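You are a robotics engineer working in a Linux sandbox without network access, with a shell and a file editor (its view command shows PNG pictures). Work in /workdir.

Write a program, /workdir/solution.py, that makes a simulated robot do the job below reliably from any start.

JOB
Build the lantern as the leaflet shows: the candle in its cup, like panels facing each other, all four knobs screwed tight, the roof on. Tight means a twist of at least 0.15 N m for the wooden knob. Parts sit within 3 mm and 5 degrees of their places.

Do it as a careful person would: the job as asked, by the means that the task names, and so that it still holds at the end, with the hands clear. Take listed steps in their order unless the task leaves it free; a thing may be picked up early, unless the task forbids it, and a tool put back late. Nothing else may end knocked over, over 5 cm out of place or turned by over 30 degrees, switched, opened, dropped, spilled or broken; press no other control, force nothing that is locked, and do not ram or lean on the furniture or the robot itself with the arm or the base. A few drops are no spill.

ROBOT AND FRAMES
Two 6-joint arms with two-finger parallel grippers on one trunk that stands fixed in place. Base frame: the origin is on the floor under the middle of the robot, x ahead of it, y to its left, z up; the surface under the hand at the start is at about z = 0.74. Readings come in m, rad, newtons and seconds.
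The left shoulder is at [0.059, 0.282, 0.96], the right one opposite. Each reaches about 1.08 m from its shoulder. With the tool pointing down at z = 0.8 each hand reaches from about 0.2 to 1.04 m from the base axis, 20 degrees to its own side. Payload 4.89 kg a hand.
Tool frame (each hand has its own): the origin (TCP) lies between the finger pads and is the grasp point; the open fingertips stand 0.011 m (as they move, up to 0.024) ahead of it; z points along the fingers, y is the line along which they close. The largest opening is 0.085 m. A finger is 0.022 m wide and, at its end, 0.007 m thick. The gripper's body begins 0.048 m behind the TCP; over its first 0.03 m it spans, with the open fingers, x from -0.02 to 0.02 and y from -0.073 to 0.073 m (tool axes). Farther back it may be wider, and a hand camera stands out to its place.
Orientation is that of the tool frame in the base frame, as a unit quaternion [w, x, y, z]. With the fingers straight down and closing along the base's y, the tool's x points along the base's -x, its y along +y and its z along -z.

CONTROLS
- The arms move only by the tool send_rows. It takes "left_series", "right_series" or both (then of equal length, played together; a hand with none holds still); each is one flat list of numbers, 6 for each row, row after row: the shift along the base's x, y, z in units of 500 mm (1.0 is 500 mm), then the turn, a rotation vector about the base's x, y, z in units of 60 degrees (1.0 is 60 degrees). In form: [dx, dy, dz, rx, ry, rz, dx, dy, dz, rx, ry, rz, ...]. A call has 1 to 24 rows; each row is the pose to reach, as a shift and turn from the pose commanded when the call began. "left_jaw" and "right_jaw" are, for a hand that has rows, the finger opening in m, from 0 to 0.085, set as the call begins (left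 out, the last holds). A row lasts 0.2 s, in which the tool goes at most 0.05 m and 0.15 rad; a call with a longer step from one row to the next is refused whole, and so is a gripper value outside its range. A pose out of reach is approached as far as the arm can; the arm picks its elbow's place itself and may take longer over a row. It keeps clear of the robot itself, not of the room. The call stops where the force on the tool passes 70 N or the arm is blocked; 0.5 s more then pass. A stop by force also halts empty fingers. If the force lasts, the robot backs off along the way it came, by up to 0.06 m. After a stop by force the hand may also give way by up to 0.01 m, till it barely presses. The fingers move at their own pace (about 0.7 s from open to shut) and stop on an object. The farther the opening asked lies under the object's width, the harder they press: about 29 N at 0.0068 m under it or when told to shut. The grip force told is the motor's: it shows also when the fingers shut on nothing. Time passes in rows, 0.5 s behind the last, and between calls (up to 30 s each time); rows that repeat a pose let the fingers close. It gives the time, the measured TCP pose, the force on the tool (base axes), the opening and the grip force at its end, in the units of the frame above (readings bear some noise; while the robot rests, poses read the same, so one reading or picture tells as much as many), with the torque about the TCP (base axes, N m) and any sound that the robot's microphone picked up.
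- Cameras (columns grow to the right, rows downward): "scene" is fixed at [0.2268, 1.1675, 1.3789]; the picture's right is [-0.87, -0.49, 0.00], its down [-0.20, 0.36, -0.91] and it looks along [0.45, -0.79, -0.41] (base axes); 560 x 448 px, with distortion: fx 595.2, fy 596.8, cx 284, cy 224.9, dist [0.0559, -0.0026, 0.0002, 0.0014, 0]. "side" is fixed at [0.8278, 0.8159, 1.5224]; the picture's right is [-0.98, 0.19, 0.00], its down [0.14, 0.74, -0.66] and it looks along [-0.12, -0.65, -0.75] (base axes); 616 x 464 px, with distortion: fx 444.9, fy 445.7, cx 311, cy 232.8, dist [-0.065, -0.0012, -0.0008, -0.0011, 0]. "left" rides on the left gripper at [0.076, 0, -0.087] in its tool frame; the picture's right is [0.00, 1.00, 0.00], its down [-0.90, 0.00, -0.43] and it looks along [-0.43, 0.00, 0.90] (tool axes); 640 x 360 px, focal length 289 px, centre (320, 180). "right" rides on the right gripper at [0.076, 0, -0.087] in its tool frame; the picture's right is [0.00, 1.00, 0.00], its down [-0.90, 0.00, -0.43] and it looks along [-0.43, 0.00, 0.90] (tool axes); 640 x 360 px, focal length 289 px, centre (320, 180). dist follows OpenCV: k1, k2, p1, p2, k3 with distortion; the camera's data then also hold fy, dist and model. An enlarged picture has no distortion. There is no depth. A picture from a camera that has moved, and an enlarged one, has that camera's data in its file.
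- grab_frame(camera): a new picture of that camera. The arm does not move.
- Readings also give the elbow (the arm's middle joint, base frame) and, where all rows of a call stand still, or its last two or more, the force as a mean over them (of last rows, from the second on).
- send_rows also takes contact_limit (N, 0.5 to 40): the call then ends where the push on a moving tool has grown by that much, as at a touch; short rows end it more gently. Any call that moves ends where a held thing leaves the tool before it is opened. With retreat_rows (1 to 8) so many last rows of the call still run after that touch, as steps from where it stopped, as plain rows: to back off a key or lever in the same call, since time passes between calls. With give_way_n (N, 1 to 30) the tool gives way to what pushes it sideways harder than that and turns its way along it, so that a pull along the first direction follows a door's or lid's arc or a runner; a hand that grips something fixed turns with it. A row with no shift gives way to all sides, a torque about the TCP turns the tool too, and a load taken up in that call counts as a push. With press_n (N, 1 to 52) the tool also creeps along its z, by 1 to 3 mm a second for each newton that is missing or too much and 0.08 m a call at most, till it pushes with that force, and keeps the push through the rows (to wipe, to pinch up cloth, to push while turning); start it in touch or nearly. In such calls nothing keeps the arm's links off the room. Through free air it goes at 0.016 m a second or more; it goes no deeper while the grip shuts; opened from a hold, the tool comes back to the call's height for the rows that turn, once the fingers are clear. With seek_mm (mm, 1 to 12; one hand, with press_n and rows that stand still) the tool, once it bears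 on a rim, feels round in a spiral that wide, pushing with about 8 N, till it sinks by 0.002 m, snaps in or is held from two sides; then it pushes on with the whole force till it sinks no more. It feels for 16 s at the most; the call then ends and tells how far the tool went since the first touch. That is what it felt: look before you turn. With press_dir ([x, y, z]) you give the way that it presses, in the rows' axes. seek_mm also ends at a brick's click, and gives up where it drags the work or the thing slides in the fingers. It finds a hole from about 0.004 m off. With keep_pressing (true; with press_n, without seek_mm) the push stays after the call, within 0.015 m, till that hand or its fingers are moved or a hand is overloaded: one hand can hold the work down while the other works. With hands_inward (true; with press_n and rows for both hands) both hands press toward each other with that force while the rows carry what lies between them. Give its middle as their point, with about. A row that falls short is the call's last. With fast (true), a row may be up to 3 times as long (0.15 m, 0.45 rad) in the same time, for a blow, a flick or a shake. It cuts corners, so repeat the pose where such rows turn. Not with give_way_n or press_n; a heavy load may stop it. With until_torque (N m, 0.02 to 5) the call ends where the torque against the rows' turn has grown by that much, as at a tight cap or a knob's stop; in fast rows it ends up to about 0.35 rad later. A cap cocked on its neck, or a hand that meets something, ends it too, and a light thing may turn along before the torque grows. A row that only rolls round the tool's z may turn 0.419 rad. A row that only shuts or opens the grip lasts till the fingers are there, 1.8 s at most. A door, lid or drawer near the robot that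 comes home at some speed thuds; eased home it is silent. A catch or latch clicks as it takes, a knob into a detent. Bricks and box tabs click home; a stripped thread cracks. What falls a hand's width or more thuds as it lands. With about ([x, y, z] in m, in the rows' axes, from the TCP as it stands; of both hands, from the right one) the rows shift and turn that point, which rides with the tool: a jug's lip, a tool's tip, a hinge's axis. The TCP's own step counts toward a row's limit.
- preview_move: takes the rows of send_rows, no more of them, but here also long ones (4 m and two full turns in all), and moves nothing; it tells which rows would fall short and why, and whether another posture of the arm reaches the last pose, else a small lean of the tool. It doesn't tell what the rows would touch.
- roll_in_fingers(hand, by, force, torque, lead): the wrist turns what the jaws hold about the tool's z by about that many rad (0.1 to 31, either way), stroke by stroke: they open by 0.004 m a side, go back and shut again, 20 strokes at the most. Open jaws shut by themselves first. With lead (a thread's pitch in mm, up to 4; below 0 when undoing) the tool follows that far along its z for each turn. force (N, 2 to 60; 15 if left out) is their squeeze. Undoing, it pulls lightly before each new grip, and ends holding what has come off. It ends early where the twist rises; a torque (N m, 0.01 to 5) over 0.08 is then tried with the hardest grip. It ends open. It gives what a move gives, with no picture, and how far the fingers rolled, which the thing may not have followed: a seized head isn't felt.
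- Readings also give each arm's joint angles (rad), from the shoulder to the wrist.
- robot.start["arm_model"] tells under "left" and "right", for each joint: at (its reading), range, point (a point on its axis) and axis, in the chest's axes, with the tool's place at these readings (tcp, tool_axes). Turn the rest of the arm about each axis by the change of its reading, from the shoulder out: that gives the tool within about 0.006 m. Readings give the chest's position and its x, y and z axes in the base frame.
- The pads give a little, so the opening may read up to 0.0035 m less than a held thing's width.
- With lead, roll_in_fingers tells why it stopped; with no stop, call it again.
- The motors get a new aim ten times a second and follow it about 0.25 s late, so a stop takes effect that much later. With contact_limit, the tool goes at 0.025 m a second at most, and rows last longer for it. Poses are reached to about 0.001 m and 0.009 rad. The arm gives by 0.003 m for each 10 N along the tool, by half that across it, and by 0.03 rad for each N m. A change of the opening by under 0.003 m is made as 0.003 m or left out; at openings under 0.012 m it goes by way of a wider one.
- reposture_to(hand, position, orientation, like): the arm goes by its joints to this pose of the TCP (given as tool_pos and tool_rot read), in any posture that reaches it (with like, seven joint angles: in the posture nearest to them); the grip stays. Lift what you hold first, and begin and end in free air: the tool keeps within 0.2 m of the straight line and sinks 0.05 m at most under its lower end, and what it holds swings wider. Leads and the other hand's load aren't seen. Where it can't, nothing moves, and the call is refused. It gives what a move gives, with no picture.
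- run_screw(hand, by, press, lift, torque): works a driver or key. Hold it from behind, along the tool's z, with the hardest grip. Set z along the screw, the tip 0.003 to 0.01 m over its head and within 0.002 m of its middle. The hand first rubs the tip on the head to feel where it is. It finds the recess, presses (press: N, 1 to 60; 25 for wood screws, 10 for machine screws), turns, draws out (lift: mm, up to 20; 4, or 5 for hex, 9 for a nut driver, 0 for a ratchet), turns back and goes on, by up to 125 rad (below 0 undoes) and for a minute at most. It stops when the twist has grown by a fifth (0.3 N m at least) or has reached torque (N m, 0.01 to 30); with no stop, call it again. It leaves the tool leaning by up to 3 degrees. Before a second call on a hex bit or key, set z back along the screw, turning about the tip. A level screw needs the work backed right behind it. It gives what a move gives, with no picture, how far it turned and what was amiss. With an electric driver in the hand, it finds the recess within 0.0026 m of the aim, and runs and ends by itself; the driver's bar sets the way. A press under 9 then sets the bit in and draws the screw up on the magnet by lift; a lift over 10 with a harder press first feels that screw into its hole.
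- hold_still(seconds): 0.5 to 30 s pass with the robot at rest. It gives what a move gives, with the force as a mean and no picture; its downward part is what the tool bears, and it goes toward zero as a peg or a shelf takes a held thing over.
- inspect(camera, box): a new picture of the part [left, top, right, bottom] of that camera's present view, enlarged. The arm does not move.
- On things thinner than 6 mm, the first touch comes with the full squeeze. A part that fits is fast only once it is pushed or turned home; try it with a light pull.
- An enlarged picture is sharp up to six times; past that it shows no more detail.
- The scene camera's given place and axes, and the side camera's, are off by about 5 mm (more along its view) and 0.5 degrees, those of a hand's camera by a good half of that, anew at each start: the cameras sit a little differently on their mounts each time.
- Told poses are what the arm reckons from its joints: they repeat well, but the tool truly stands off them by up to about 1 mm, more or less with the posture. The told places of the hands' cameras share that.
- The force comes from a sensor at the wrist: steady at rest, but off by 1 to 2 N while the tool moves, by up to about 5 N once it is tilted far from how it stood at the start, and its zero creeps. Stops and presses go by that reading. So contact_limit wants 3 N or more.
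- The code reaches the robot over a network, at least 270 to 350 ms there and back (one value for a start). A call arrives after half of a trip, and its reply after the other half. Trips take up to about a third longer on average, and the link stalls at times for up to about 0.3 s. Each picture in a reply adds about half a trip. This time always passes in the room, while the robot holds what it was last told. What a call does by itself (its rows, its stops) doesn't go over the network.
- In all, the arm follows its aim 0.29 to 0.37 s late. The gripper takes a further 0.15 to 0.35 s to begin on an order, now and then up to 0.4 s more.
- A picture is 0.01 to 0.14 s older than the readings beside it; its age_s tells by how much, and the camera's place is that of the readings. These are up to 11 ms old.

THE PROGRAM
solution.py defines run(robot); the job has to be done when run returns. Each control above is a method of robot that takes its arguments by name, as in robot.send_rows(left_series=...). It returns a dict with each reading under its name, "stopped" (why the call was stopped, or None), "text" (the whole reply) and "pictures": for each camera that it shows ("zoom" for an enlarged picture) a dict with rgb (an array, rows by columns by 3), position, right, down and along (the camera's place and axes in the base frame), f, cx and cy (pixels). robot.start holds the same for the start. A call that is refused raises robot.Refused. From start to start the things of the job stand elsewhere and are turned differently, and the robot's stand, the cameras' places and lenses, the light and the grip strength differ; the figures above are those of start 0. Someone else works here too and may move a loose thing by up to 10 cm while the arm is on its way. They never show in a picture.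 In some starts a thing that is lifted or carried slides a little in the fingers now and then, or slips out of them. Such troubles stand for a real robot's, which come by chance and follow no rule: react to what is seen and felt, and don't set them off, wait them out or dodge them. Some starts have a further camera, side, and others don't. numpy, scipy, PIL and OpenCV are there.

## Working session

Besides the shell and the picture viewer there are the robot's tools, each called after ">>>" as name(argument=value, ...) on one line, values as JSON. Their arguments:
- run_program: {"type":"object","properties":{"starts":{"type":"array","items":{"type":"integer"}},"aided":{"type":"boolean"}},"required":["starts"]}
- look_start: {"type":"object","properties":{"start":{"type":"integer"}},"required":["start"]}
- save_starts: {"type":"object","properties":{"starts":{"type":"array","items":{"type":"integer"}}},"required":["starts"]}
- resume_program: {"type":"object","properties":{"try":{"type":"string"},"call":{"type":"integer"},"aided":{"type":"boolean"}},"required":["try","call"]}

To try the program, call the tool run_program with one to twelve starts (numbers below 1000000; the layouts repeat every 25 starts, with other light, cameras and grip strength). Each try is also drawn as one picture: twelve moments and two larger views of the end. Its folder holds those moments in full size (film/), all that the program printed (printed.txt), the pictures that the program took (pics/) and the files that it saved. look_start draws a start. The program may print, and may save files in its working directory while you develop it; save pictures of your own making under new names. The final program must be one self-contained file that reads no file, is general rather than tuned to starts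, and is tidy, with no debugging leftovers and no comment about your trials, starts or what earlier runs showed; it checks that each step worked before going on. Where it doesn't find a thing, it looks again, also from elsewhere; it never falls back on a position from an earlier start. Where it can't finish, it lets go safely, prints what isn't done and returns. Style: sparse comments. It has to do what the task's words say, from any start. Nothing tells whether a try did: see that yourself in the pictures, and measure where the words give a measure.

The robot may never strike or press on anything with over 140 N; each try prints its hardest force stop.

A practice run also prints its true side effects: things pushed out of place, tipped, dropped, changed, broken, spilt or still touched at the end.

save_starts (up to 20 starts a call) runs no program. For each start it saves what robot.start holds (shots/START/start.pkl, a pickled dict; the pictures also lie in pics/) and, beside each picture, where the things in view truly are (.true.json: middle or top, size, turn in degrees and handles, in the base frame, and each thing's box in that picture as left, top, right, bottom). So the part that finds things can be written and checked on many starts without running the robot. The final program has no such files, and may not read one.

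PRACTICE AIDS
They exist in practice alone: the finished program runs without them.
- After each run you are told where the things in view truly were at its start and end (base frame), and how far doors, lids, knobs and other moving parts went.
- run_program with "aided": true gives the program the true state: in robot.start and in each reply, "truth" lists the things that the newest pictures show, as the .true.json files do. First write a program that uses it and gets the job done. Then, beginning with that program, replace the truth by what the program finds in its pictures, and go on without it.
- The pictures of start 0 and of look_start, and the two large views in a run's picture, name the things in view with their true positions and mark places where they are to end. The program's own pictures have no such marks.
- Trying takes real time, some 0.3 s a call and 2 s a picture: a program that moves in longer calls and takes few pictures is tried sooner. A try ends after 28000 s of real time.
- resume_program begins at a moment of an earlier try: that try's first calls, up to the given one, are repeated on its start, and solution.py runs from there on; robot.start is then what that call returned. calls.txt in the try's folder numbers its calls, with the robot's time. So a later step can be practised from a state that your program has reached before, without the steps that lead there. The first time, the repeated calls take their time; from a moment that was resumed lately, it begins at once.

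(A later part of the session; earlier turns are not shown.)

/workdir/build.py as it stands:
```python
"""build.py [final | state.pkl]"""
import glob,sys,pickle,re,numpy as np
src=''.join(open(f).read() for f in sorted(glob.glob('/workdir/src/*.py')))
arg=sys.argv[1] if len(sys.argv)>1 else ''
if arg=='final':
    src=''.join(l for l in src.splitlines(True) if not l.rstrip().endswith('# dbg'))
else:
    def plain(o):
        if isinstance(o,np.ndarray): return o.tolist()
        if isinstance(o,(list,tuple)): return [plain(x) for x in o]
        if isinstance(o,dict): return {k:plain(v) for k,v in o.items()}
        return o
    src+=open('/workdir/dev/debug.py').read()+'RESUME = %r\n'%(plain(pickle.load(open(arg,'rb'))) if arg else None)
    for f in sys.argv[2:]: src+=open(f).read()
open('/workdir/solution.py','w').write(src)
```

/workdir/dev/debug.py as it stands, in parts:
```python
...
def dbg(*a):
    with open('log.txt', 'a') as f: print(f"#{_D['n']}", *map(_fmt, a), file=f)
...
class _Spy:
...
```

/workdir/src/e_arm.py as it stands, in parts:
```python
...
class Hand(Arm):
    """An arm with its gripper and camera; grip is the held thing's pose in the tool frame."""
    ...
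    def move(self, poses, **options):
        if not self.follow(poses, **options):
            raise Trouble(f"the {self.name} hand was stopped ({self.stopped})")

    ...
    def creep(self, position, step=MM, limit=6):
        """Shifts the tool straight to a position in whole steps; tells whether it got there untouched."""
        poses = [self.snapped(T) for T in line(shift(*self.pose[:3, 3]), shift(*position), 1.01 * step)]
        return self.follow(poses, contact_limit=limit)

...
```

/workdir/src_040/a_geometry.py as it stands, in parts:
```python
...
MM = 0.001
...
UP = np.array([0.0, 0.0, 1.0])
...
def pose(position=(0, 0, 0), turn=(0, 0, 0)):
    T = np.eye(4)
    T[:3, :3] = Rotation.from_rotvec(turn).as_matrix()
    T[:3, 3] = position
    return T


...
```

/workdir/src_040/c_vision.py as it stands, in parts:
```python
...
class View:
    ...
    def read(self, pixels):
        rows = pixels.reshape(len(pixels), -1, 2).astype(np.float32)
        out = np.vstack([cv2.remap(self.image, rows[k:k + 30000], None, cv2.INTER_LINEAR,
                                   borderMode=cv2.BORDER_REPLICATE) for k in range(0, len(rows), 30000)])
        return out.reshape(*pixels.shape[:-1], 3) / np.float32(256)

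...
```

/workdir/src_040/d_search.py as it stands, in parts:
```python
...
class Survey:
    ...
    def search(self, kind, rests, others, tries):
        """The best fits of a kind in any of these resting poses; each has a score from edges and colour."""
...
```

>>> run_program(starts=[97,98,99,100,101,102,103,104,105,106])

```text
start 97: the program ran to its end; ended at 1553 s after 433 calls; force stops 0; side effects: none; picture: runs/041_start97/film.png
truly, at the start (base frame, m): lantern base middle [0.792, -0.018, 0.815], turned -161.0 degrees; candle cup middle [1.062, -0.244, 0.749], turned -69.0 degrees; flameless candle middle [0.752, -0.221, 0.778], turned 77.0 degrees; corner post middle [0.863, 0.314, 0.795], turned -96.0 degrees; corner post middle [0.887, 0.398, 0.795], turned -130.0 degrees; corner post middle [0.938, 0.283, 0.795], turned -103.0 degrees; corner post middle [0.838, 0.397, 0.795], turned -111.0 degrees; arched panel middle [0.812, 0.165, 0.799], turned -90.0 degrees; crossed panel middle [0.854, 0.165, 0.799], turned -90.0 degrees; arched panel middle [0.896, 0.165, 0.799], turned -90.0 degrees; crossed panel middle [0.938, 0.165, 0.799], turned -90.0 degrees; top frame middle [0.882, -0.27, 0.746], turned -100.0 degrees; lantern roof middle [1.064, -0.377, 0.771], turned 55.0 degrees; wooden knob middle [0.737, -0.335, 0.753], turned 177.0 degrees; wooden knob middle [0.716, -0.283, 0.753], turned 105.0 degrees; wooden knob middle [0.687, -0.175, 0.753], turned 143.0 degrees
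truly, at the end (base frame, m): lantern base middle [0.712, -0.019, 0.815], turned 180.0 degrees; candle cup middle [0.713, -0.019, 0.771], turned -67.0 degrees; flameless candle middle [0.714, -0.019, 0.804], turned 92.0 degrees; corner post middle [0.658, 0.035, 0.817], turned -90.0 degrees; corner post middle [0.658, -0.073, 0.817], turned 180.0 degrees; corner post middle [0.766, -0.073, 0.817], turned -90.0 degrees; corner post middle [0.766, 0.035, 0.817], turned -90.0 degrees; arched panel middle [0.713, 0.035, 0.819], turned 180.0 degrees; crossed panel middle [0.658, -0.019, 0.819], turned 90.0 degrees; arched panel middle [0.712, -0.073, 0.819], turned 180.0 degrees; crossed panel middle [0.767, -0.02, 0.819], turned -90.0 degrees; top frame middle [0.712, -0.019, 0.878], turned -90.0 degrees; lantern roof middle [0.713, -0.02, 0.908], turned 90.0 degrees; wooden knob middle [0.658, -0.073, 0.897], turned -79.0 degrees; wooden knob middle [0.766, -0.073, 0.897], turned -166.0 degrees; wooden knob middle [0.658, 0.035, 0.897], turned 140.0 degrees
The lantern is built.

start 98: the program ran to its end; ended at 1771 s after 525 calls; force stops 0; side effects: none; picture: runs/041_start98/film.png
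truly, at the start (base frame, m): lantern base middle [0.849, 0.013, 0.815], turned -178.0 degrees; candle cup middle [0.695, -0.046, 0.749], turned -98.0 degrees; flameless candle middle [0.77, -0.231, 0.778], turned -106.0 degrees; corner post middle [0.685, 0.209, 0.795], turned -88.0 degrees; corner post middle [0.812, 0.411, 0.795], turned -99.0 degrees; corner post middle [0.779, 0.346, 0.795], turned -78.0 degrees; corner post middle [0.913, 0.408, 0.795], turned -74.0 degrees; arched panel middle [0.762, 0.215, 0.799], turned -90.0 degrees; crossed panel middle [0.804, 0.215, 0.799], turned -90.0 degrees; arched panel middle [0.846, 0.215, 0.799], turned -90.0 degrees; crossed panel middle [0.888, 0.215, 0.799], turned -90.0 degrees; top frame middle [0.945, -0.188, 0.746], turned -114.0 degrees; lantern roof middle [1.051, -0.446, 0.771], turned 52.0 degrees; wooden knob middle [0.691, -0.466, 0.753], turned -150.0 degrees; wooden knob middle [0.689, -0.349, 0.753], turned -12.0 degrees; wooden knob middle [0.93, -0.362, 0.753], turned -71.0 degrees
truly, at the end (base frame, m): lantern base middle [0.722, 0.017, 0.815], turned 171.0 degrees; candle cup middle [0.722, 0.018, 0.771], turned -89.0 degrees; flameless candle middle [0.722, 0.018, 0.804], turned -86.0 degrees; corner post middle [0.784, 0.062, 0.817], turned -99.0 degrees; corner post middle [0.66, -0.028, 0.817], turned -100.0 degrees; corner post middle [0.677, 0.079, 0.817], turned -99.0 degrees; corner post middle [0.766, -0.045, 0.817], turned -99.0 degrees; arched panel middle [0.73, 0.071, 0.819], turned 171.0 degrees; crossed panel middle [0.669, 0.026, 0.819], turned 81.0 degrees; arched panel middle [0.714, -0.036, 0.819], turned 171.0 degrees; crossed panel middle [0.776, 0.009, 0.819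], turned -99.0 degrees; top frame middle [0.722, 0.017, 0.878], turned -99.0 degrees; lantern roof middle [0.721, 0.016, 0.908], turned 81.0 degrees; wooden knob middle [0.677, 0.079, 0.897], turned 5.0 degrees; wooden knob middle [0.66, -0.028, 0.897], turned 96.0 degrees; wooden knob middle [0.784, 0.062, 0.897], turned 49.0 degrees
Setback: the knob is not where it was
Setback: the roof slipped out of the fingers
The lantern is built.

start 99: the program ran to its end; ended at 1715 s after 495 calls; force stops 0; side effects: none; picture: runs/041_start99/film.png
truly, at the start (base frame, m): lantern base middle [0.928, -0.083, 0.815], turned -103.0 degrees; candle cup middle [0.66, -0.351, 0.749], turned -83.0 degrees; flameless candle middle [0.759, -0.1, 0.778], turned 88.0 degrees; corner post middle [0.668, 0.168, 0.795], turned -76.0 degrees; corner post middle [0.782, 0.29, 0.795], turned -108.0 degrees; corner post middle [0.881, 0.263, 0.795], turned -116.0 degrees; corner post middle [0.916, 0.206, 0.795], turned -74.0 degrees; arched panel middle [0.762, 0.115, 0.799], turned -90.0 degrees; crossed panel middle [0.804, 0.115, 0.799], turned -90.0 degrees; arched panel middle [0.846, 0.115, 0.799], turned -90.0 degrees; crossed panel middle [0.888, 0.115, 0.799], turned -90.0 degrees; top frame middle [0.806, -0.338, 0.746], turned -102.0 degrees; lantern roof middle [0.754, -0.544, 0.771], turned 37.0 degrees; wooden knob middle [1.116, -0.501, 0.753], turned -174.0 degrees; wooden knob middle [0.947, -0.329, 0.753], turned 169.0 degrees; wooden knob middle [0.964, -0.255, 0.753], turned 168.0 degrees
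truly, at the end (base frame, m): lantern base middle [0.683, -0.065, 0.815], turned -138.0 degrees; candle cup middle [0.682, -0.065, 0.771], turned -116.0 degrees; flameless candle middle [0.681, -0.065, 0.804], turned 54.0 degrees; corner post middle [0.686, 0.011, 0.817], turned -48.0 degrees; corner post middle [0.606, -0.061, 0.817], turned -138.0 degrees; corner post middle [0.678, -0.141, 0.817], turned -138.0 degrees; corner post middle [0.759, -0.069, 0.817], turned -138.0 degrees; arched panel middle [0.642, -0.1, 0.819], turned -48.0 degrees; crossed panel middle [0.645, -0.025, 0.819], turned 42.0 degrees; arched panel middle [0.722, -0.028, 0.819], turned -48.0 degrees; crossed panel middle [0.718, -0.105, 0.819], turned -138.0 degrees; top frame middle [0.682, -0.064, 0.878], turned -48.0 degrees; lantern roof middle [0.682, -0.064, 0.908], turned 42.0 degrees; wooden knob middle [0.607, -0.061, 0.897], turned -36.0 degrees; wooden knob middle [0.687, 0.011, 0.897], turned -37.0 degrees; wooden knob middle [0.759, -0.069, 0.897], turned -127.0 degrees
Setback: the candle is not where it was
The lantern is built.

start 100: the program ran to its end; ended at 1573 s after 436 calls; force stops 0; side effects: none; picture: runs/041_start100/film.png
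truly, at the start (base frame, m): lantern base middle [0.887, 0.13, 0.815], turned -97.0 degrees; candle cup middle [0.637, 0.151, 0.749], turned 94.0 degrees; flameless candle middle [0.747, 0.188, 0.778], turned -22.0 degrees; corner post middle [0.761, 0.482, 0.795], turned -102.0 degrees; corner post middle [0.785, 0.545, 0.795], turned -81.0 degrees; corner post middle [0.978, 0.347, 0.795], turned -100.0 degrees; corner post middle [0.858, 0.547, 0.795], turned -116.0 degrees; arched panel middle [0.762, 0.315, 0.799], turned -90.0 degrees; crossed panel middle [0.804, 0.315, 0.799], turned -90.0 degrees; arched panel middle [0.846, 0.315, 0.799], turned -90.0 degrees; crossed panel middle [0.888, 0.315, 0.799], turned -90.0 degrees; top frame middle [0.998, -0.127, 0.746], turned 180.0 degrees; lantern roof middle [0.797, -0.12, 0.771], turned 57.0 degrees; wooden knob middle [0.967, -0.256, 0.753], turned -32.0 degrees; wooden knob middle [0.888, -0.293, 0.753], turned 81.0 degrees; wooden knob middle [0.802, -0.31, 0.753], turned 140.0 degrees
truly, at the end (base frame, m): lantern base middle [0.725, 0.03, 0.815], turned -69.0 degrees; candle cup middle [0.725, 0.031, 0.771], turned 56.0 degrees; flameless candle middle [0.725, 0.03, 0.804], turned -15.0 degrees; corner post middle [0.755, 0.1, 0.817], turned -69.0 degrees; corner post middle [0.654, 0.061, 0.817], turned -159.0 degrees; corner post middle [0.794, -0.001, 0.817], turned -68.0 degrees; corner post middle [0.694, -0.04, 0.817], turned 112.0 degrees; arched panel middle [0.705, 0.08, 0.819], turned -159.0 degrees; crossed panel middle [0.674, 0.011, 0.819], turned 112.0 degrees; arched panel middle [0.745, -0.021, 0.819], turned -159.0 degrees; crossed panel middle [0.774, 0.05, 0.819], turned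 -69.0 degrees; top frame middle [0.725, 0.029, 0.878], turned -159.0 degrees; lantern roof middle [0.725, 0.029, 0.908], turned 22.0 degrees; wooden knob middle [0.755, 0.1, 0.897], turned 79.0 degrees; wooden knob middle [0.655, 0.061, 0.897], turned 171.0 degrees; wooden knob middle [0.694, -0.04, 0.897], turned -99.0 degrees
The lantern is built.

start 101: the program ran to its end; ended at 1647 s after 442 calls; force stops 0; side effects: none; picture: runs/041_start101/film.png
truly, at the start (base frame, m): lantern base middle [0.883, -0.095, 0.815], turned -161.0 degrees; candle cup middle [0.704, -0.111, 0.749], turned -156.0 degrees; flameless candle middle [0.823, -0.286, 0.778], turned 63.0 degrees; corner post middle [0.847, 0.253, 0.795], turned -117.0 degrees; corner post middle [0.747, 0.197, 0.795], turned -91.0 degrees; corner post middle [1.016, 0.235, 0.795], turned -70.0 degrees; corner post middle [0.85, 0.3, 0.795], turned -61.0 degrees; arched panel middle [0.812, 0.115, 0.799], turned -90.0 degrees; crossed panel middle [0.854, 0.115, 0.799], turned -90.0 degrees; arched panel middle [0.896, 0.115, 0.799], turned -90.0 degrees; crossed panel middle [0.938, 0.115, 0.799], turned -90.0 degrees; top frame middle [1.115, -0.509, 0.746], turned 7.0 degrees; lantern roof middle [0.846, -0.586, 0.771], turned -152.0 degrees; wooden knob middle [1.052, -0.247, 0.753], turned -13.0 degrees; wooden knob middle [0.815, -0.46, 0.753], turned -136.0 degrees; wooden knob middle [0.962, -0.248, 0.753], turned 59.0 degrees
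truly, at the end (base frame, m): lantern base middle [0.735, -0.014, 0.815], turned -119.0 degrees; candle cup middle [0.735, -0.014, 0.771], turned 176.0 degrees; flameless candle middle [0.735, -0.015, 0.804], turned 65.0 degrees; corner post middle [0.756, -0.087, 0.817], turned -118.0 degrees; corner post middle [0.662, -0.035, 0.817], turned -119.0 degrees; corner post middle [0.808, 0.008, 0.817], turned -119.0 degrees; corner post middle [0.714, 0.06, 0.817], turned -29.0 degrees; arched panel middle [0.709, -0.061, 0.819], turned -29.0 degrees; crossed panel middle [0.688, 0.013, 0.819], turned 61.0 degrees; arched panel middle [0.761, 0.034, 0.819], turned -29.0 degrees; crossed panel middle [0.782, -0.039, 0.819], turned -119.0 degrees; top frame middle [0.735, -0.014, 0.878], turned 61.0 degrees; lantern roof middle [0.734, -0.015, 0.908], turned -29.0 degrees; wooden knob middle [0.809, 0.008, 0.897], turned 71.0 degrees; wooden knob middle [0.757, -0.087, 0.897], turned -59.0 degrees; wooden knob middle [0.714, 0.06, 0.897], turned 163.0 degrees
The lantern is built.

start 102: the program ran to its end; ended at 1764 s after 519 calls; force stops 0; side effects: none; picture: runs/041_start102/film.png
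truly, at the start (base frame, m): lantern base middle [0.917, 0.08, 0.815], turned 168.0 degrees; candle cup middle [0.668, -0.286, 0.749], turned -2.0 degrees; flameless candle middle [0.718, -0.061, 0.778], turned -159.0 degrees; corner post middle [0.91, 0.353, 0.795], turned -88.0 degrees; corner post middle [0.689, 0.455, 0.795], turned -86.0 degrees; corner post middle [0.818, 0.424, 0.795], turned -111.0 degrees; corner post middle [1.01, 0.481, 0.795], turned -82.0 degrees; arched panel middle [0.762, 0.265, 0.799], turned -90.0 degrees; crossed panel middle [0.804, 0.265, 0.799], turned -90.0 degrees; arched panel middle [0.846, 0.265, 0.799], turned -90.0 degrees; crossed panel middle [0.888, 0.265, 0.799], turned -90.0 degrees; top frame middle [0.947, -0.188, 0.746], turned 153.0 degrees; lantern roof middle [0.899, -0.363, 0.771], turned 179.0 degrees; wooden knob middle [0.666, -0.397, 0.753], turned -111.0 degrees; wooden knob middle [0.958, -0.476, 0.753], turned -16.0 degrees; wooden knob middle [0.768, -0.256, 0.753], turned -168.0 degrees
truly, at the end (base frame, m): lantern base middle [0.681, 0.092, 0.815], turned 172.0 degrees; candle cup middle [0.681, 0.092, 0.771], turned 6.0 degrees; flameless candle middle [0.68, 0.092, 0.804], turned -135.0 degrees; corner post middle [0.727, 0.031, 0.817], turned -97.0 degrees; corner post middle [0.741, 0.138, 0.817], turned -97.0 degrees; corner post middle [0.634, 0.153, 0.817], turned -99.0 degrees; corner post middle [0.62, 0.046, 0.817], turned -97.0 degrees; arched panel middle [0.688, 0.145, 0.819], turned 172.0 degrees; crossed panel middle [0.626, 0.1, 0.819], turned 82.0 degrees; arched panel middle [0.672, 0.039, 0.819], turned 172.0 degrees; crossed panel middle [0.734, 0.085, 0.819], turned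 -97.0 degrees; top frame middle [0.68, 0.091, 0.878], turned 173.0 degrees; lantern roof middle [0.679, 0.09, 0.908], turned 83.0 degrees; wooden knob middle [0.634, 0.153, 0.897], turned 53.0 degrees; wooden knob middle [0.741, 0.138, 0.897], turned 93.0 degrees; wooden knob middle [0.62, 0.045, 0.897], turned -37.0 degrees
Setback: the roof slipped out of the fingers
Setback: the roof slipped out of the fingers
The lantern is built.

start 103: the program ran to its end; ended at 1499 s after 398 calls; force stops 0; side effects: none; picture: runs/041_start103/film.png
truly, at the start (base frame, m): lantern base middle [0.778, 0.018, 0.815], turned 142.0 degrees; candle cup middle [0.954, 0.017, 0.749], turned 74.0 degrees; flameless candle middle [0.66, -0.413, 0.778], turned 71.0 degrees; corner post middle [0.656, 0.279, 0.795], turned -114.0 degrees; corner post middle [0.938, 0.325, 0.795], turned -98.0 degrees; corner post middle [1.0, 0.374, 0.795], turned -47.0 degrees; corner post middle [0.768, 0.392, 0.795], turned -78.0 degrees; arched panel middle [0.762, 0.215, 0.799], turned -90.0 degrees; crossed panel middle [0.804, 0.215, 0.799], turned -90.0 degrees; arched panel middle [0.846, 0.215, 0.799], turned -90.0 degrees; crossed panel middle [0.888, 0.215, 0.799], turned -90.0 degrees; top frame middle [0.934, -0.238, 0.746], turned -99.0 degrees; lantern roof middle [0.868, -0.47, 0.771], turned -41.0 degrees; wooden knob middle [0.794, -0.371, 0.753], turned -178.0 degrees; wooden knob middle [0.763, -0.323, 0.753], turned -33.0 degrees; wooden knob middle [0.712, -0.249, 0.753], turned -75.0 degrees
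truly, at the end (base frame, m): lantern base middle [0.728, 0.013, 0.815], turned 142.0 degrees; candle cup middle [0.728, 0.014, 0.771], turned 97.0 degrees; flameless candle middle [0.728, 0.014, 0.804], turned 79.0 degrees; corner post middle [0.652, 0.004, 0.817], turned -128.0 degrees; corner post middle [0.719, 0.089, 0.817], turned -128.0 degrees; corner post middle [0.805, 0.022, 0.817], turned -128.0 degrees; corner post middle [0.738, -0.063, 0.817], turned -128.0 degrees; arched panel middle [0.695, -0.03, 0.819], turned -38.0 degrees; crossed panel middle [0.685, 0.047, 0.819], turned 52.0 degrees; arched panel middle [0.763, 0.056, 0.819], turned -38.0 degrees; crossed panel middle [0.772, -0.021, 0.819], turned -128.0 degrees; top frame middle [0.728, 0.014, 0.878], turned -128.0 degrees; lantern roof middle [0.727, 0.014, 0.908], turned 52.0 degrees; wooden knob middle [0.804, 0.022, 0.897], turned -72.0 degrees; wooden knob middle [0.719, 0.089, 0.897], turned 65.0 degrees; wooden knob middle [0.738, -0.063, 0.897], turned -26.0 degrees
The lantern is built.

start 104: the program ran to its end; ended at 1662 s after 479 calls; force stops 0; side effects: none; picture: runs/041_start104/film.png
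truly, at the start (base frame, m): lantern base middle [0.747, 0.156, 0.815], turned -72.0 degrees; candle cup middle [0.716, -0.383, 0.749], turned -9.0 degrees; flameless candle middle [0.898, 0.107, 0.778], turned -93.0 degrees; corner post middle [0.762, 0.452, 0.795], turned -78.0 degrees; corner post middle [0.845, 0.495, 0.795], turned -61.0 degrees; corner post middle [0.982, 0.341, 0.795], turned -68.0 degrees; corner post middle [0.99, 0.459, 0.795], turned -47.0 degrees; arched panel middle [0.762, 0.315, 0.799], turned -90.0 degrees; crossed panel middle [0.804, 0.315, 0.799], turned -90.0 degrees; arched panel middle [0.846, 0.315, 0.799], turned -90.0 degrees; crossed panel middle [0.888, 0.315, 0.799], turned -90.0 degrees; top frame middle [0.753, -0.067, 0.746], turned 154.0 degrees; lantern roof middle [0.772, -0.27, 0.771], turned 149.0 degrees; wooden knob middle [0.9, 0.021, 0.753], turned -97.0 degrees; wooden knob middle [0.903, -0.236, 0.753], turned -102.0 degrees; wooden knob middle [0.946, -0.408, 0.753], turned 143.0 degrees
truly, at the end (base frame, m): lantern base middle [0.673, 0.117, 0.815], turned -51.0 degrees; candle cup middle [0.672, 0.118, 0.771], turned 11.0 degrees; flameless candle middle [0.673, 0.117, 0.804], turned -83.0 degrees; corner post middle [0.666, 0.041, 0.817], turned -140.0 degrees; corner post middle [0.596, 0.125, 0.817], turned -141.0 degrees; corner post middle [0.749, 0.109, 0.817], turned -141.0 degrees; corner post middle [0.68, 0.193, 0.817], turned -140.0 degrees; arched panel middle [0.63, 0.084, 0.819], turned -50.0 degrees; crossed panel middle [0.638, 0.159, 0.819], turned 39.0 degrees; arched panel middle [0.714, 0.151, 0.819], turned -51.0 degrees; crossed panel middle [0.708, 0.076, 0.819], turned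 -141.0 degrees; top frame middle [0.673, 0.118, 0.878], turned 129.0 degrees; lantern roof middle [0.673, 0.119, 0.908], turned 130.0 degrees; wooden knob middle [0.68, 0.193, 0.897], turned 7.0 degrees; wooden knob middle [0.597, 0.125, 0.897], turned 8.0 degrees; wooden knob middle [0.666, 0.041, 0.897], turned -83.0 degrees
Setback: the cup is not where it was
The lantern is built.

start 105: the program ran to its end; ended at 2042 s after 672 calls; force stops 0; side effects: ln knob0 on the floor; picture: runs/041_start105/film.png
truly, at the start (base frame, m): lantern base middle [0.86, -0.068, 0.815], turned 1.0 degrees; candle cup middle [0.665, -0.061, 0.749], turned 149.0 degrees; flameless candle middle [0.747, -0.275, 0.778], turned 81.0 degrees; corner post middle [0.654, 0.222, 0.795], turned -99.0 degrees; corner post middle [0.906, 0.413, 0.795], turned -126.0 degrees; corner post middle [0.954, 0.234, 0.795], turned -113.0 degrees; corner post middle [1.024, 0.377, 0.795], turned -64.0 degrees; arched panel middle [0.762, 0.165, 0.799], turned -90.0 degrees; crossed panel middle [0.804, 0.165, 0.799], turned -90.0 degrees; arched panel middle [0.846, 0.165, 0.799], turned -90.0 degrees; crossed panel middle [0.888, 0.165, 0.799], turned -90.0 degrees; top frame middle [0.908, -0.337, 0.746], turned 97.0 degrees; lantern roof middle [0.967, -0.545, 0.771], turned -122.0 degrees; wooden knob middle [0.807, -0.548, 0.753], turned 45.0 degrees; wooden knob middle [0.801, -0.465, 0.753], turned 0.0 degrees; wooden knob middle [0.79, -0.342, 0.753], turned -133.0 degrees
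truly, at the end (base frame, m): lantern base middle [0.713, -0.021, 0.815], turned -17.0 degrees; candle cup middle [0.714, -0.02, 0.771], turned 133.0 degrees; flameless candle middle [0.714, -0.019, 0.804], turned 110.0 degrees; corner post middle [0.78, 0.016, 0.817], turned -107.0 degrees; corner post middle [0.677, 0.047, 0.817], turned 163.0 degrees; corner post middle [0.749, -0.088, 0.817], turned -107.0 degrees; corner post middle [0.646, -0.056, 0.817], turned -107.0 degrees; arched panel middle [0.729, 0.032, 0.819], turned 163.0 degrees; crossed panel middle [0.661, -0.004, 0.819], turned 73.0 degrees; arched panel middle [0.697, -0.071, 0.819], turned -17.0 degrees; crossed panel middle [0.765, -0.035, 0.819], turned -107.0 degrees; top frame middle [0.714, -0.021, 0.878], turned 163.0 degrees; lantern roof middle [0.967, -0.545, 0.771], turned -122.0 degrees; wooden knob middle [-0.24, -0.232, 0.012], turned -68.0 degrees; wooden knob middle [0.781, 0.016, 0.897], turned 132.0 degrees; wooden knob middle [0.677, 0.047, 0.897], turned -4.0 degrees
Setback: the candle is not where it was
Setback: a knob does not get tight
Not found yet: knob
Not found yet: knob
Not found yet: knob
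Setback: no knob is found
Not found yet: knob
Not found yet: knob
Not found yet: knob
Giving up: the knob cannot be found
Not done - knob: not built in (1); roof: not built in (1)

start 106: the program ran to its end; ended at 1540 s after 422 calls; force stops 0; side effects: none; picture: runs/041_start106/film.png
truly, at the start (base frame, m): lantern base middle [0.812, -0.051, 0.815], turned -1.0 degrees; candle cup middle [0.649, -0.173, 0.749], turned -96.0 degrees; flameless candle middle [0.961, -0.314, 0.778], turned -77.0 degrees; corner post middle [0.687, 0.23, 0.795], turned -61.0 degrees; corner post middle [0.812, 0.231, 0.795], turned -119.0 degrees; corner post middle [0.82, 0.285, 0.795], turned -68.0 degrees; corner post middle [0.891, 0.211, 0.795], turned -61.0 degrees; arched panel middle [0.762, 0.115, 0.799], turned -90.0 degrees; crossed panel middle [0.804, 0.115, 0.799], turned -90.0 degrees; arched panel middle [0.846, 0.115, 0.799], turned -90.0 degrees; crossed panel middle [0.888, 0.115, 0.799], turned -90.0 degrees; top frame middle [0.806, -0.27, 0.746], turned 9.0 degrees; lantern roof middle [1.09, -0.298, 0.771], turned 54.0 degrees; wooden knob middle [0.705, -0.416, 0.753], turned -44.0 degrees; wooden knob middle [0.956, -0.473, 0.753], turned -29.0 degrees; wooden knob middle [0.673, -0.259, 0.753], turned 63.0 degrees
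truly, at the end (base frame, m): lantern base middle [0.697, -0.054, 0.815], turned -32.0 degrees; candle cup middle [0.697, -0.055, 0.771], turned -99.0 degrees; flameless candle middle [0.697, -0.056, 0.804], turned -48.0 degrees; corner post middle [0.623, -0.072, 0.817], turned -32.0 degrees; corner post middle [0.772, -0.037, 0.817], turned -122.0 degrees; corner post middle [0.68, 0.02, 0.817], turned -122.0 degrees; corner post middle [0.715, -0.129, 0.817], turned -122.0 degrees; arched panel middle [0.669, -0.1, 0.819], turned -32.0 degrees; crossed panel middle [0.651, -0.027, 0.819], turned 58.0 degrees; arched panel middle [0.726, -0.009, 0.819], turned -32.0 degrees; crossed panel middle [0.743, -0.083, 0.819], turned -122.0 degrees; top frame middle [0.697, -0.054, 0.878], turned 58.0 degrees; lantern roof middle [0.697, -0.054, 0.908], turned 149.0 degrees; wooden knob middle [0.772, -0.037, 0.897], turned 72.0 degrees; wooden knob middle [0.68, 0.02, 0.897], turned 69.0 degrees; wooden knob middle [0.715, -0.129, 0.897], turned 117.0 degrees
The lantern is built.
```

```bash
cd /workdir && n=$(grep -n "does not get tight" runs/041_start105/log.txt | head -1 | cut -d: -f1); sed -n $((n-38)),$((n+2))p runs/041_start105/log.txt | cut -c1-215
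```

```text
#394 R (780.5 14.2 916.6|175.4 t0.1) w38.1 F[0.3, 0.4, 0.2] T[-0.06, 0.04, 0.01] rows 1 {} (780.3 14.5 916.7|175.4 t0.0)
#395 TEXT ['fingers rolled: 17.802', 'strokes: 7']
#395 R (781.6 15.5 913.6|55.4 t0.1) w38.4 F[0.5, 0.3, 0.2] T[-0.04, 0.07, 0.01] roll [0.0013 0.001  0.0279]
#396 R (780.1 15.0 916.6|55.4 t0.1) w38.4 F[0.8, 0.7, 0.1] T[-0.09, 0.12, -0.01] rows 1 {} (780.3 14.5 916.7|55.4 t0.0)
#397 TEXT ['fingers rolled: 8.081', 'strokes: 5', 'stopped: the twist at the wrist rose to the torque asked for']
#397 R (781.0 15.9 916.0|155.4 t0.6) w38.1 F[0.4, 0.2, -0.3] T[-0.03, 0.06, 0.01] STOP[the twist at the wrist rose to the torque asked for] roll [0.0007 0.0014 0.0303]
#398 R (780.9 16.0 956.5|155.4 t0.5) w38.1 F[0.6, 0.2, 0.8] T[-0.01, 0.09, -0.01] rows 3 {} (781.0 15.9 956.0|155.4 t0.6)
#399 R (780.7 15.4 964.7|-152.0 t0.3) w38.1 F[0.2, -0.2, -0.1] T[0.03, 0.02, -0.01] rows 9 {} (780.6 15.2 965.4|-152.2 t0.1)
#401   lantern (713.7 -20.2 741.9|-16.0 t0.0) <0.70 0.59 0.25|-0.08 0.01 0.62> q 0.59 n 506
#401   check knob <-0.53 -0.58 0.55|0.02 -0.03 -8.66> q 0.82 0.81 n 145
#401 ===== knob cpu 66 rss 344
#401 plan knob right (807.7 -547.4 768.3|156.7 t0.0) -> (646.8 -57.3 913.4|-151.0 t0.0) 0.01
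#402 R (808.4 -548.7 816.7|156.6 t0.2) w40.9 F[0.4, 0.6, 0.2] T[-0.07, 0.06, 0.02] rows 20 {'right_jaw': 0.041} (807.7 -547.4 816.8|156.7 t0.0)
#404   flipped 0.82 0.82
#404   flipped 0.82 0.19
#404   flipped 0.82 0.21
#404   flipped 0.82 0.52
#404   measure knob (806.6 -546.9 742.5|22.6 t0.0) <-1.05 0.48 1.70|0.01 -0.01 0.94> q 0.82 n 144
#405 R (806.7 -547.1 769.9|157.5 t0.2) w40.9 F[-0.1, -0.1, 0.1] T[0.02, -0.02, 0.02] rows 5 {'contact_limit': 6} (806.6 -546.9 770.0|157.6 t0.0)
#406 R (806.5 -547.0 769.9|157.6 t0.2) w24.8 F[0.0, -0.5, 0.1] T[0.08, -0.01, 0.02] rows 1 {'right_jaw': 0.0} (806.7 -547.1 769.9|157.5 t0.2)
#406   width 0.0248
#407 R (806.5 -547.1 795.2|157.6 t0.2) w24.8 F[0.2, 0.2, 0.3] T[-0.03, 0.02, 0.0] rows 4 {} (806.5 -547.0 794.9|157.6 t0.2)
#408 R (754.4 -452.1 938.8|164.8 t0.1) w24.8 F[0.8, -0.4, 0.0] T[0.06, 0.11, 0.0] rows 22 {} (754.1 -452.1 939.1|165.0 t0.1)
#409 R (659.7 -238.6 942.7|-172.8 t0.2) w24.8 F[0.9, 0.4, 0.3] T[-0.06, 0.11, 0.0] rows 22 {} (659.6 -238.2 943.0|-172.7 t0.1)
#410 R (646.3 -57.0 945.5|-151.0 t0.2) w24.8 F[0.5, -0.6, 0.1] T[0.07, 0.06, 0.01] rows 20 {} (646.7 -57.4 945.3|-151.0 t0.1)
#411 R (646.3 -57.1 945.5|-151.0 t0.2) w24.8 F[0.6, -0.6, 0.1] T[0.07, 0.08, 0.0] rows 1 {} (646.3 -57.0 945.5|-151.0 t0.2)
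#413   grip knob <-0.56 -0.01 0.17|0.30 -0.06 -0.03> q 0.81 0.83 n 114
#413   lantern (714.1 -19.5 741.3|-16.3 t0.1) <0.35 0.78 -0.58|0.11 0.04 -0.30> q 0.64 n 391
#413   near <-0.29 0.13 0.00|-0.00 -0.00 -0.00> q 0.84 n 48
#414 R (646.3 -57.9 930.5|-151.0 t0.2) w24.8 F[0.5, 0.0, 1.1] T[0.01, 0.07, 0.01] rows 3 {'contact_limit': 6} (646.2 -57.0 930.7|-151.0 t0.3)
#415 R (646.9 -56.9 923.7|-151.0 t0.2) w24.8 F[0.7, 0.1, 0.2] T[0.0, 0.1, 0.02] rows 2 {'contact_limit': 6} (646.7 -56.5 923.5|-151.0 t0.2)
#416 TEXT ["stopped in row 5 (right hand): the force on the tool changed by as much as was asked; the commanded pose now lies on the row's line, as far along as the tool got"]
#416 R (646.0 -57.4 921.2|-151.0 t0.6) w24.8 F[-1.0, -2.7, 0.1] T[-0.08, 0.14, 0.0] STOP[stopped in row 5 (right hand): the force on the tool changed by as much as was asked; the commanded pose now lies on the row's
#416   lowered <-0.47 -0.92 2.30|-0.65 0.37 0.33>
#417 TEXT ['heard: thud, thud, thud', 'fingers rolled: 2.793', 'strokes: 2', 'stopped: the grip shut on nothing']
#417 R (646.8 -58.2 918.0|-131.1 t0.7) w0.0 F[0.3, -0.7, 0.3] T[0.11, 0.03, 0.02] STOP[the grip shut on nothing] roll [ 0.     -0.0019  0.0327]
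#418 R (646.7 -58.2 958.2|-131.1 t0.7) w0.0 F[0.3, -0.6, 0.7] T[0.1, 0.03, -0.03] rows 3 {} (646.8 -58.2 958.0|-131.1 t0.7)
#419 R (645.9 -57.5 966.3|-151.2 t0.6) w0.0 F[0.5, 0.4, -0.2] T[-0.06, 0.07, -0.02] rows 4 {} (646.0 -57.4 966.2|-151.0 t0.6)
#419 SETBACK a knob does not get tight
#420 R (450.3 -419.3 1099.9|-179.8 t0.4) w0.0 F[0.6, 0.3, 0.1] T[-0.02, 0.09, 0.01] rows 17 {} (450.0 -420.0 1100.0|180.0 t0.0)
#421 L (600.0 399.7 1049.6|155.0 t0.2) w85.3 F[0.0, -0.6, 0.5] T[0.05, 0.0, -0.01] rows 7 {'left_jaw': 0.085} (600.0 400.0 1050.0|155.0 t0.0)
```

```bash
cd /workdir && cat > dev/knobs.py <<'EOF'
import glob,re,numpy as np,sys
rows=[]
for d in sorted(glob.glob('/workdir/runs/0*_start*')):
    run=d.split('/')[-1]
    if int(run[:3])<int(sys.argv[1]): continue
    try: L=open(d+'/log.txt').read().splitlines()
    except: continue
    for i,l in enumerate(L):
        if '  lowered' in l and i+2<len(L) and 'fingers rolled' in L[i+1]:
            o=[float(x) for x in re.findall(r'-?\d+\.\d+',l)]
            F=[np.array(eval(re.search(r'F(\[.*?\])',x)[1])) for x in L[i-5:i] if ' F[' in x]
            stop='STOP' in L[i-1]
            g=[x for x in L[:i] if '  grip knob' in x][-1]; g=[float(x) for x in re.findall(r'-?\d+\.\d+',g)]
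            n=[x for x in L[:i] if '  near' in x][-1]; n=[float(x) for x in re.findall(r'-?\d+\.\d+',n)]
            rows.append((o[2],run,l.split()[0],o[:2],np.round(F[-1]-F[-2],1).tolist(),stop,g[:3],g[3:5],n[:3],L[i+1][L[i+1].index('['):][:70],L[i+2][L[i+2].rindex('['):]))
rows.sort()
print(len(rows),np.percentile([r[0] for r in rows],[0,1,5,25,50,75,95,99,100]))
for r in rows[:4]+rows[len(rows)//2:len(rows)//2+4]+rows[-12:]: print(*r)
print('odd')
for r in rows:
    if 'rolled: 10.0' not in r[9]: print(*r)
EOF
python3 dev/knobs.py 16 | cut -c1-250
```

```text
225 [-1.08   -0.6756 -0.318   0.12    0.46    0.8     1.754   2.4136  2.77  ]
-1.08 016_start18 #399 [-0.13, 0.12] [-1.7, -0.1, 1.1] True [1.13, -0.03, 0.29] [0.21, -0.09] [-0.03, -0.38, 0.0] ['fingers rolled: 10.001', 'strokes: 5'] [0.0001 0.     0.0316]
-0.88 016_start18 #333 [-1.14, -0.45] [0.0, -0.2, 0.7] True [1.15, -0.03, -1.6] [0.02, -0.19] [-0.44, -0.38, -0.21] ['fingers rolled: 10.001', 'strokes: 5'] [-0.0003 -0.0003  0.0303]
-0.69 016_start17 #374 [0.39, 0.85] [-0.1, 0.5, 0.5] True [1.11, 0.0, -0.65] [0.14, 0.28] [-0.06, -0.31, -0.04] ['fingers rolled: 10.001', 'strokes: 5'] [0.001  0.0016 0.0299]
-0.63 029_start73 #658 [0.32, 0.45] [3.4, 1.9, -1.7] True [-0.44, -0.06, 0.4] [0.15, 0.14] [0.11, 0.09, 0.12] ['fingers rolled: 10.001', 'strokes: 5'] [0.0008 0.0012 0.0316]
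0.46 030_start81 #459 [-0.55, -1.01] [0.1, 0.4, 0.4] True [0.08, -0.03, 0.11] [0.44, 0.08] [0.28, -0.72, 0.07] ['fingers rolled: 10.001', 'strokes: 5'] [ 0.0005 -0.0006  0.0324]
0.47 027_start52 #494 [0.05, -0.47] [-0.1, 0.3, -0.6] True [1.99, -0.02, -2.07] [0.12, 0.28] [-0.01, -0.64, -0.07] ['fingers rolled: 10.001', 'strokes: 5'] [0.0003 0.0002 0.0299]
0.47 027_start53 #625 [-0.1, 0.34] [-2.1, 1.3, -0.1] True [0.11, 0.0, -1.11] [-0.02, 0.12] [0.2, 0.48, -0.01] ['fingers rolled: 10.001', 'strokes: 5'] [0.0001 0.0006 0.0309]
0.47 029_start69 #432 [0.5, -0.45] [-0.2, -0.2, 0.5] True [-0.05, 0.04, -0.24] [-0.09, 0.02] [0.25, -0.38, 0.03] ['fingers rolled: 10.001', 'strokes: 5'] [ 0.0013 -0.0006  0.0319]
1.77 027_start65 #457 [-1.01, 0.4] [0.2, -0.1, -0.4] True [1.07, 0.02, -1.3] [-0.05, 0.02] [-0.44, -0.41, -0.09] ['fingers rolled: 10.001', 'strokes: 5'] [-0.0006  0.0007  0.0322]
1.79 040_start96 #629 [-1.93, 0.34] [-3.5, 0.2, -2.1] True [-0.73, -0.02, 0.09] [-0.06, 0.01] [0.98, 0.5, 0.07] ['fingers rolled: 10.001', 'strokes: 5'] [-0.0014 -0.0002  0.0371]
1.85 029_start73 #633 [0.54, -0.19] [0.8, -1.7, -0.4] True [0.53, -0.15, 1.12] [0.65, -0.04] [0.21, -0.13, 0.15] ['fingers rolled: 10.001', 'strokes: 5'] [ 0.0005 -0.0002  0.0351]
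2.2 024_start44 #407 [0.09, 0.16] [0.4, 0.4, -0.6] True [0.32, 0.02, -0.74] [-0.12, 0.08] [-0.5, -0.11, -0.06] ['fingers rolled: 10.001', 'strokes: 5'] [ 0.0012 -0.0001  0.033 ]
2.25 024_start32 #528 [-0.21, 0.19] [-0.1, 0.2, 0.6] True [0.3, -0.1, -2.04] [0.17, 0.08] [-0.01, -0.21, -0.02] ['heard: thud, thud, thud', 'fingers rolled: 6.109', 'strokes: 3', 'st [0.0015 0.0011 0.03  ]
2.27 027_start53 #469 [-0.05, -0.67] [-1.6, 0.1, 0.0] True [0.2, 0.02, -1.75] [-0.06, 0.3] [0.46, -0.73, 0.03] ['fingers rolled: 10.001', 'strokes: 5'] [ 0.0005 -0.0008  0.0331]
2.3 041_start105 #416 [-0.47, -0.92] [-1.7, -2.8, -0.1] True [-0.56, -0.01, 0.17] [0.3, -0.06] [-0.29, 0.13, 0.0] ['heard: thud, thud, thud', 'fingers rolled: 2.793', 'strokes: 2', 'st [ 0.     -0.0019  0.0327]
2.33 027_start65 #506 [-0.69, -0.27] [-0.4, 0.2, 0.4] True [1.22, 0.03, -1.24] [-0.08, -0.03] [-0.29, 0.71, -0.08] ['fingers rolled: 10.001', 'strokes: 5'] [-0.0007  0.0004  0.0335]
2.33 034_start87 #833 [-0.46, -0.14] [1.5, -3.4, 0.1] True [-0.05, -0.01, -0.11] [-0.11, 0.17] [0.45, -0.39, 0.05] ['fingers rolled: 10.001', 'strokes: 5'] [ 0.0011 -0.0014  0.0348]
2.44 024_start51 #435 [-0.02, -0.34] [0.0, -0.4, -3.0] True [2.15, 0.04, -2.48] [-0.08, -0.14] [0.0, -0.16, 0.02] ['fingers rolled: 10.001', 'strokes: 5'] [ 0.0013 -0.0003  0.034 ]
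2.47 027_start63 #439 [-0.46, -1.03] [0.1, 0.1, 0.9] True [0.06, -0.0, -0.67] [-0.06, 0.16] [-0.47, -0.36, -0.07] ['fingers rolled: 2.618', 'strokes: 2', 'stopped: the grip shut on not [-0.0005 -0.0009  0.0327]
2.77 041_start106 #367 [-1.63, -0.09] [-2.4, 1.1, -0.8] True [0.5, 0.04, 0.41] [-0.1, -0.17] [2.77, -1.17, 0.14] ['fingers rolled: 10.001', 'strokes: 5'] [-0.0014 -0.0002  0.0348]
odd
2.25 024_start32 #528 [-0.21, 0.19] [-0.1, 0.2, 0.6] True [0.3, -0.1, -2.04] [0.17, 0.08] [-0.01, -0.21, -0.02] ['heard: thud, thud, thud', 'fingers rolled: 6.109', 'strokes: 3', 'st [0.0015 0.0011 0.03  ]
2.3 041_start105 #416 [-0.47, -0.92] [-1.7, -2.8, -0.1] True [-0.56, -0.01, 0.17] [0.3, -0.06] [-0.29, 0.13, 0.0] ['heard: thud, thud, thud', 'fingers rolled: 2.793', 'strokes: 2', 'st [ 0.     -0.0019  0.0327]
2.47 027_start63 #439 [-0.46, -1.03] [0.1, 0.1, 0.9] True [0.06, -0.0, -0.67] [-0.06, 0.16] [-0.47, -0.36, -0.07] ['fingers rolled: 2.618', 'strokes: 2', 'stopped: the grip shut on not [-0.0005 -0.0009  0.0327]
```

```bash
cd /workdir && python3 dev/knobs.py 16 >/dev/null; cat > exp/knobprobe.py <<'EOF'
def run(robot):
    robot=_Spy(robot); h=Hand(robot,'right'); p0=h.pose[:3,3].copy(); z0=0.9189
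    dbg('start',h)
    def show(tag): 
        d=(h.pose[:3,3]-[p0[0],p0[1],z0])*1000
        print(tag,d.round(1),'F',h.force.round(1),'T',h.torque.round(2),'stop' if h.stopped else '')
    for dx,dy in [(0,0),(-1,-1),(-1,-2),(-2,-1),(-2,-2),(0,-2),(1,1),(-1,0),(0,-1),(-1,-3),(-3,-1)]:
        at=np.array([p0[0]+dx*MM,p0[1]+dy*MM,z0+5*MM])
        h.creep(at,6*MM,15); h.move([h.pose]); show('over %d %d'%(dx,dy))
        h.creep(h.pose[:3,3]-12*MM*UP,MM,4); show('   4N')
        h.creep(h.pose[:3,3]-6*MM*UP,MM,8); show('   8N')
        h.creep(h.pose[:3,3]+5*MM*UP,MM,6); show('   up')
EOF
python3 build.py '' exp/knobprobe.py
```

```text
(no output)
```

>>> resume_program(try="runs/041_start105", call=415)

```text
start 105: the program ran to its end; ended at 1390 s after 55 calls; force stops 0; side effects: ln knob0 is still touched; picture: runs/042_start105/film.png
truly, at the start (base frame, m): lantern base middle [0.86, -0.068, 0.815], turned 1.0 degrees; candle cup middle [0.665, -0.061, 0.749], turned 149.0 degrees; flameless candle middle [0.747, -0.275, 0.778], turned 81.0 degrees; corner post middle [0.654, 0.222, 0.795], turned -99.0 degrees; corner post middle [0.906, 0.413, 0.795], turned -126.0 degrees; corner post middle [0.954, 0.234, 0.795], turned -113.0 degrees; corner post middle [1.024, 0.377, 0.795], turned -64.0 degrees; arched panel middle [0.762, 0.165, 0.799], turned -90.0 degrees; crossed panel middle [0.804, 0.165, 0.799], turned -90.0 degrees; arched panel middle [0.846, 0.165, 0.799], turned -90.0 degrees; crossed panel middle [0.888, 0.165, 0.799], turned -90.0 degrees; top frame middle [0.908, -0.337, 0.746], turned 97.0 degrees; lantern roof middle [0.967, -0.545, 0.771], turned -122.0 degrees; wooden knob middle [0.807, -0.548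, 0.753], turned 45.0 degrees; wooden knob middle [0.801, -0.465, 0.753], turned 0.0 degrees; wooden knob middle [0.79, -0.342, 0.753], turned -133.0 degrees
truly, at the end (base frame, m): lantern base middle [0.712, -0.021, 0.815], turned -16.0 degrees; candle cup middle [0.712, -0.02, 0.771], turned 133.0 degrees; flameless candle middle [0.712, -0.02, 0.804], turned 110.0 degrees; corner post middle [0.779, 0.016, 0.817], turned -106.0 degrees; corner post middle [0.675, 0.046, 0.817], turned 163.0 degrees; corner post middle [0.748, -0.088, 0.817], turned -106.0 degrees; corner post middle [0.645, -0.058, 0.817], turned -106.0 degrees; arched panel middle [0.727, 0.031, 0.819], turned 164.0 degrees; crossed panel middle [0.66, -0.005, 0.819], turned 74.0 degrees; arched panel middle [0.697, -0.073, 0.819], turned -16.0 degrees; crossed panel middle [0.763, -0.036, 0.819], turned -106.0 degrees; top frame middle [0.713, -0.021, 0.878], turned 164.0 degrees; lantern roof middle [0.967, -0.545, 0.771], turned -122.0 degrees; wooden knob middle [0.645, -0.058, 0.903], turned 96.0 degrees; wooden knob middle [0.779, 0.015, 0.897], turned 133.0 degrees; wooden knob middle [0.675, 0.046, 0.897], turned -4.0 degrees
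0.3 1.1] T [-0.02  0.04  0.  ] stop
   up [-0.3 -0.7  6.6] F [0.1 0.1 0.1] T [-0.03  0.01 -0.01] 
over -1 -2 [ 0.2 -2.8  4.7] F [0.3 0.4 0. ] T [-0.05  0.04  0.01] 
   4N [-0.7 -2.5  1.6] F [0.7 0.5 0.3] T [-0.08  0.13  0.02] stop
   8N [-0.8 -2.6  1.6] F [1.2 0.5 1.1] T [-0.17  0.04 -0.01] stop
   up [-0.8 -2.7  1.8] F [ 0.  -0.3  0.6] T [ 0.06 -0.02  0.  ] stop
over -2 -1 [-1.  -1.3  4.8] F [ 0.1  0.2 -0.4] T [-0.03  0.    0.01] 
   4N [-1.3 -1.7  2. ] F [ 0.3 -0.4  0.6] T [-0.04  0.07 -0.01] stop
   8N [-1.4 -1.7  2. ] F [0.8 0.2 0.8] T [-0.03  0.08  0.  ] stop
   up [-1.5 -1.8  7.1] F [0.  0.3 0. ] T [-0.04 -0.01  0.  ] 
over -2 -2 [-2.5 -2.1  5. ] F [0.5 0.1 0.1] T [-0.02  0.08  0.  ] 
   4N [-2.3 -2.3  2.6] F [-0.5 -0.2 -0.7] T [ 0.02 -0.07  0.01] stop
   8N [-2.3 -2.3  2.3] F [0.2 0.3 0.2] T [-0.04 -0.01  0.  ] stop
   up [-2.1 -2.3  7.5] F [0.4 0.1 0. ] T [-0.01  0.06 -0.02] 
over 0 -2 [ 0.2 -1.6  4.2] F [ 0.3 -0.2  0.1] T [0.03 0.04 0.02] 
   4N [-0.9 -2.1  2.3] F [0.3 0.2 0.7] T [-0.02  0.03 -0.02] stop
   8N [-0.9 -2.1  2.3] F [0.  0.1 1. ] T [-0.01  0.03  0.03] stop
   up [-0.5 -2.3  2.7] F [0.3 0.2 0.3] T [-0.03  0.03  0.01] stop
over 1 1 [-0.6 -0.9  3.8] F [-7.5 -4.5 -0.6] T [-0.16  0.22  0.  ] 
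   4N [-0.7 -0.8  2.3] F [-3.7 -1.8  0.6] T [-0.09  0.14  0.  ] stop
   8N [-0.7 -0.8  2.3] F [-3.6 -1.6 -0.3] T [-0.08  0.1   0.  ] stop
   up [1.7 1.  7.2] F [ 0.3  0.2 -0.3] T [-0.03  0.04 -0.02] 
over -1 0 [-0.8 -0.2  5.2] F [ 0.1  0.4 -0.4] T [-0.05  0.    0.  ] 
   4N [-1.  -0.6  2.6] F [0.6 0.  0.4] T [0.   0.07 0.02] stop
   8N [-1.  -0.6  2.6] F [ 1.  -0.1  0.8] T [0.01 0.1  0.01] stop
   up [-0.9 -0.5  7.7] F [0.6 0.  0. ] T [ 0.01  0.07 -0.01] 
over 0 -1 [-0.1 -1.   4.5] F [ 0.   0.5 -0.1] T [-0.07  0.    0.01] 
   4N [-0.9 -1.1  2.8] F [-2.9  0.3  0.1] T [0.02 0.08 0.  ] stop
   8N [-0.9 -1.   2.8] F [-3.2  0.5  0.4] T [-0.02  0.05 -0.01] stop
   up [-0.5 -0.8  2.9] F [-2.  -1.1 -0.1] T [-0.02  0.12  0.01] stop
over -1 -3 [-0.9 -1.6  4.5] F [-0.8  5.5 -0.8] T [0.12 0.   0.  ] 
   4N [-0.7 -1.6  2.8] F [-1.2  3.8 -0.2] T [ 0.03  0.07 -0.01] stop
   8N [-0.7 -1.6  2.8] F [-1.   3.9  0.4] T [0.05 0.03 0.  ] stop
   up [-0.3 -3.3  7.8] F [0.4 0.1 0.2] T [-0.02  0.06  0.  ] 
over -3 -1 [-2.6 -1.5  4.8] F [ 2.5 -1.3  0. ] T [ 0.01  0.04 -0.01] 
   4N [-2.4 -1.6  2.9] F [ 1.9 -0.2 -0.4] T [-0.02  0.14 -0.01] stop
   8N [-2.5 -1.6  2.9] F [1.  0.  0.5] T [-0.03  0.09 -0.02] stop
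   up [-2.5 -1.6  3. ] F [ 0.6  0.3 -0.1] T [-0.04  0.08  0.01] stop
```

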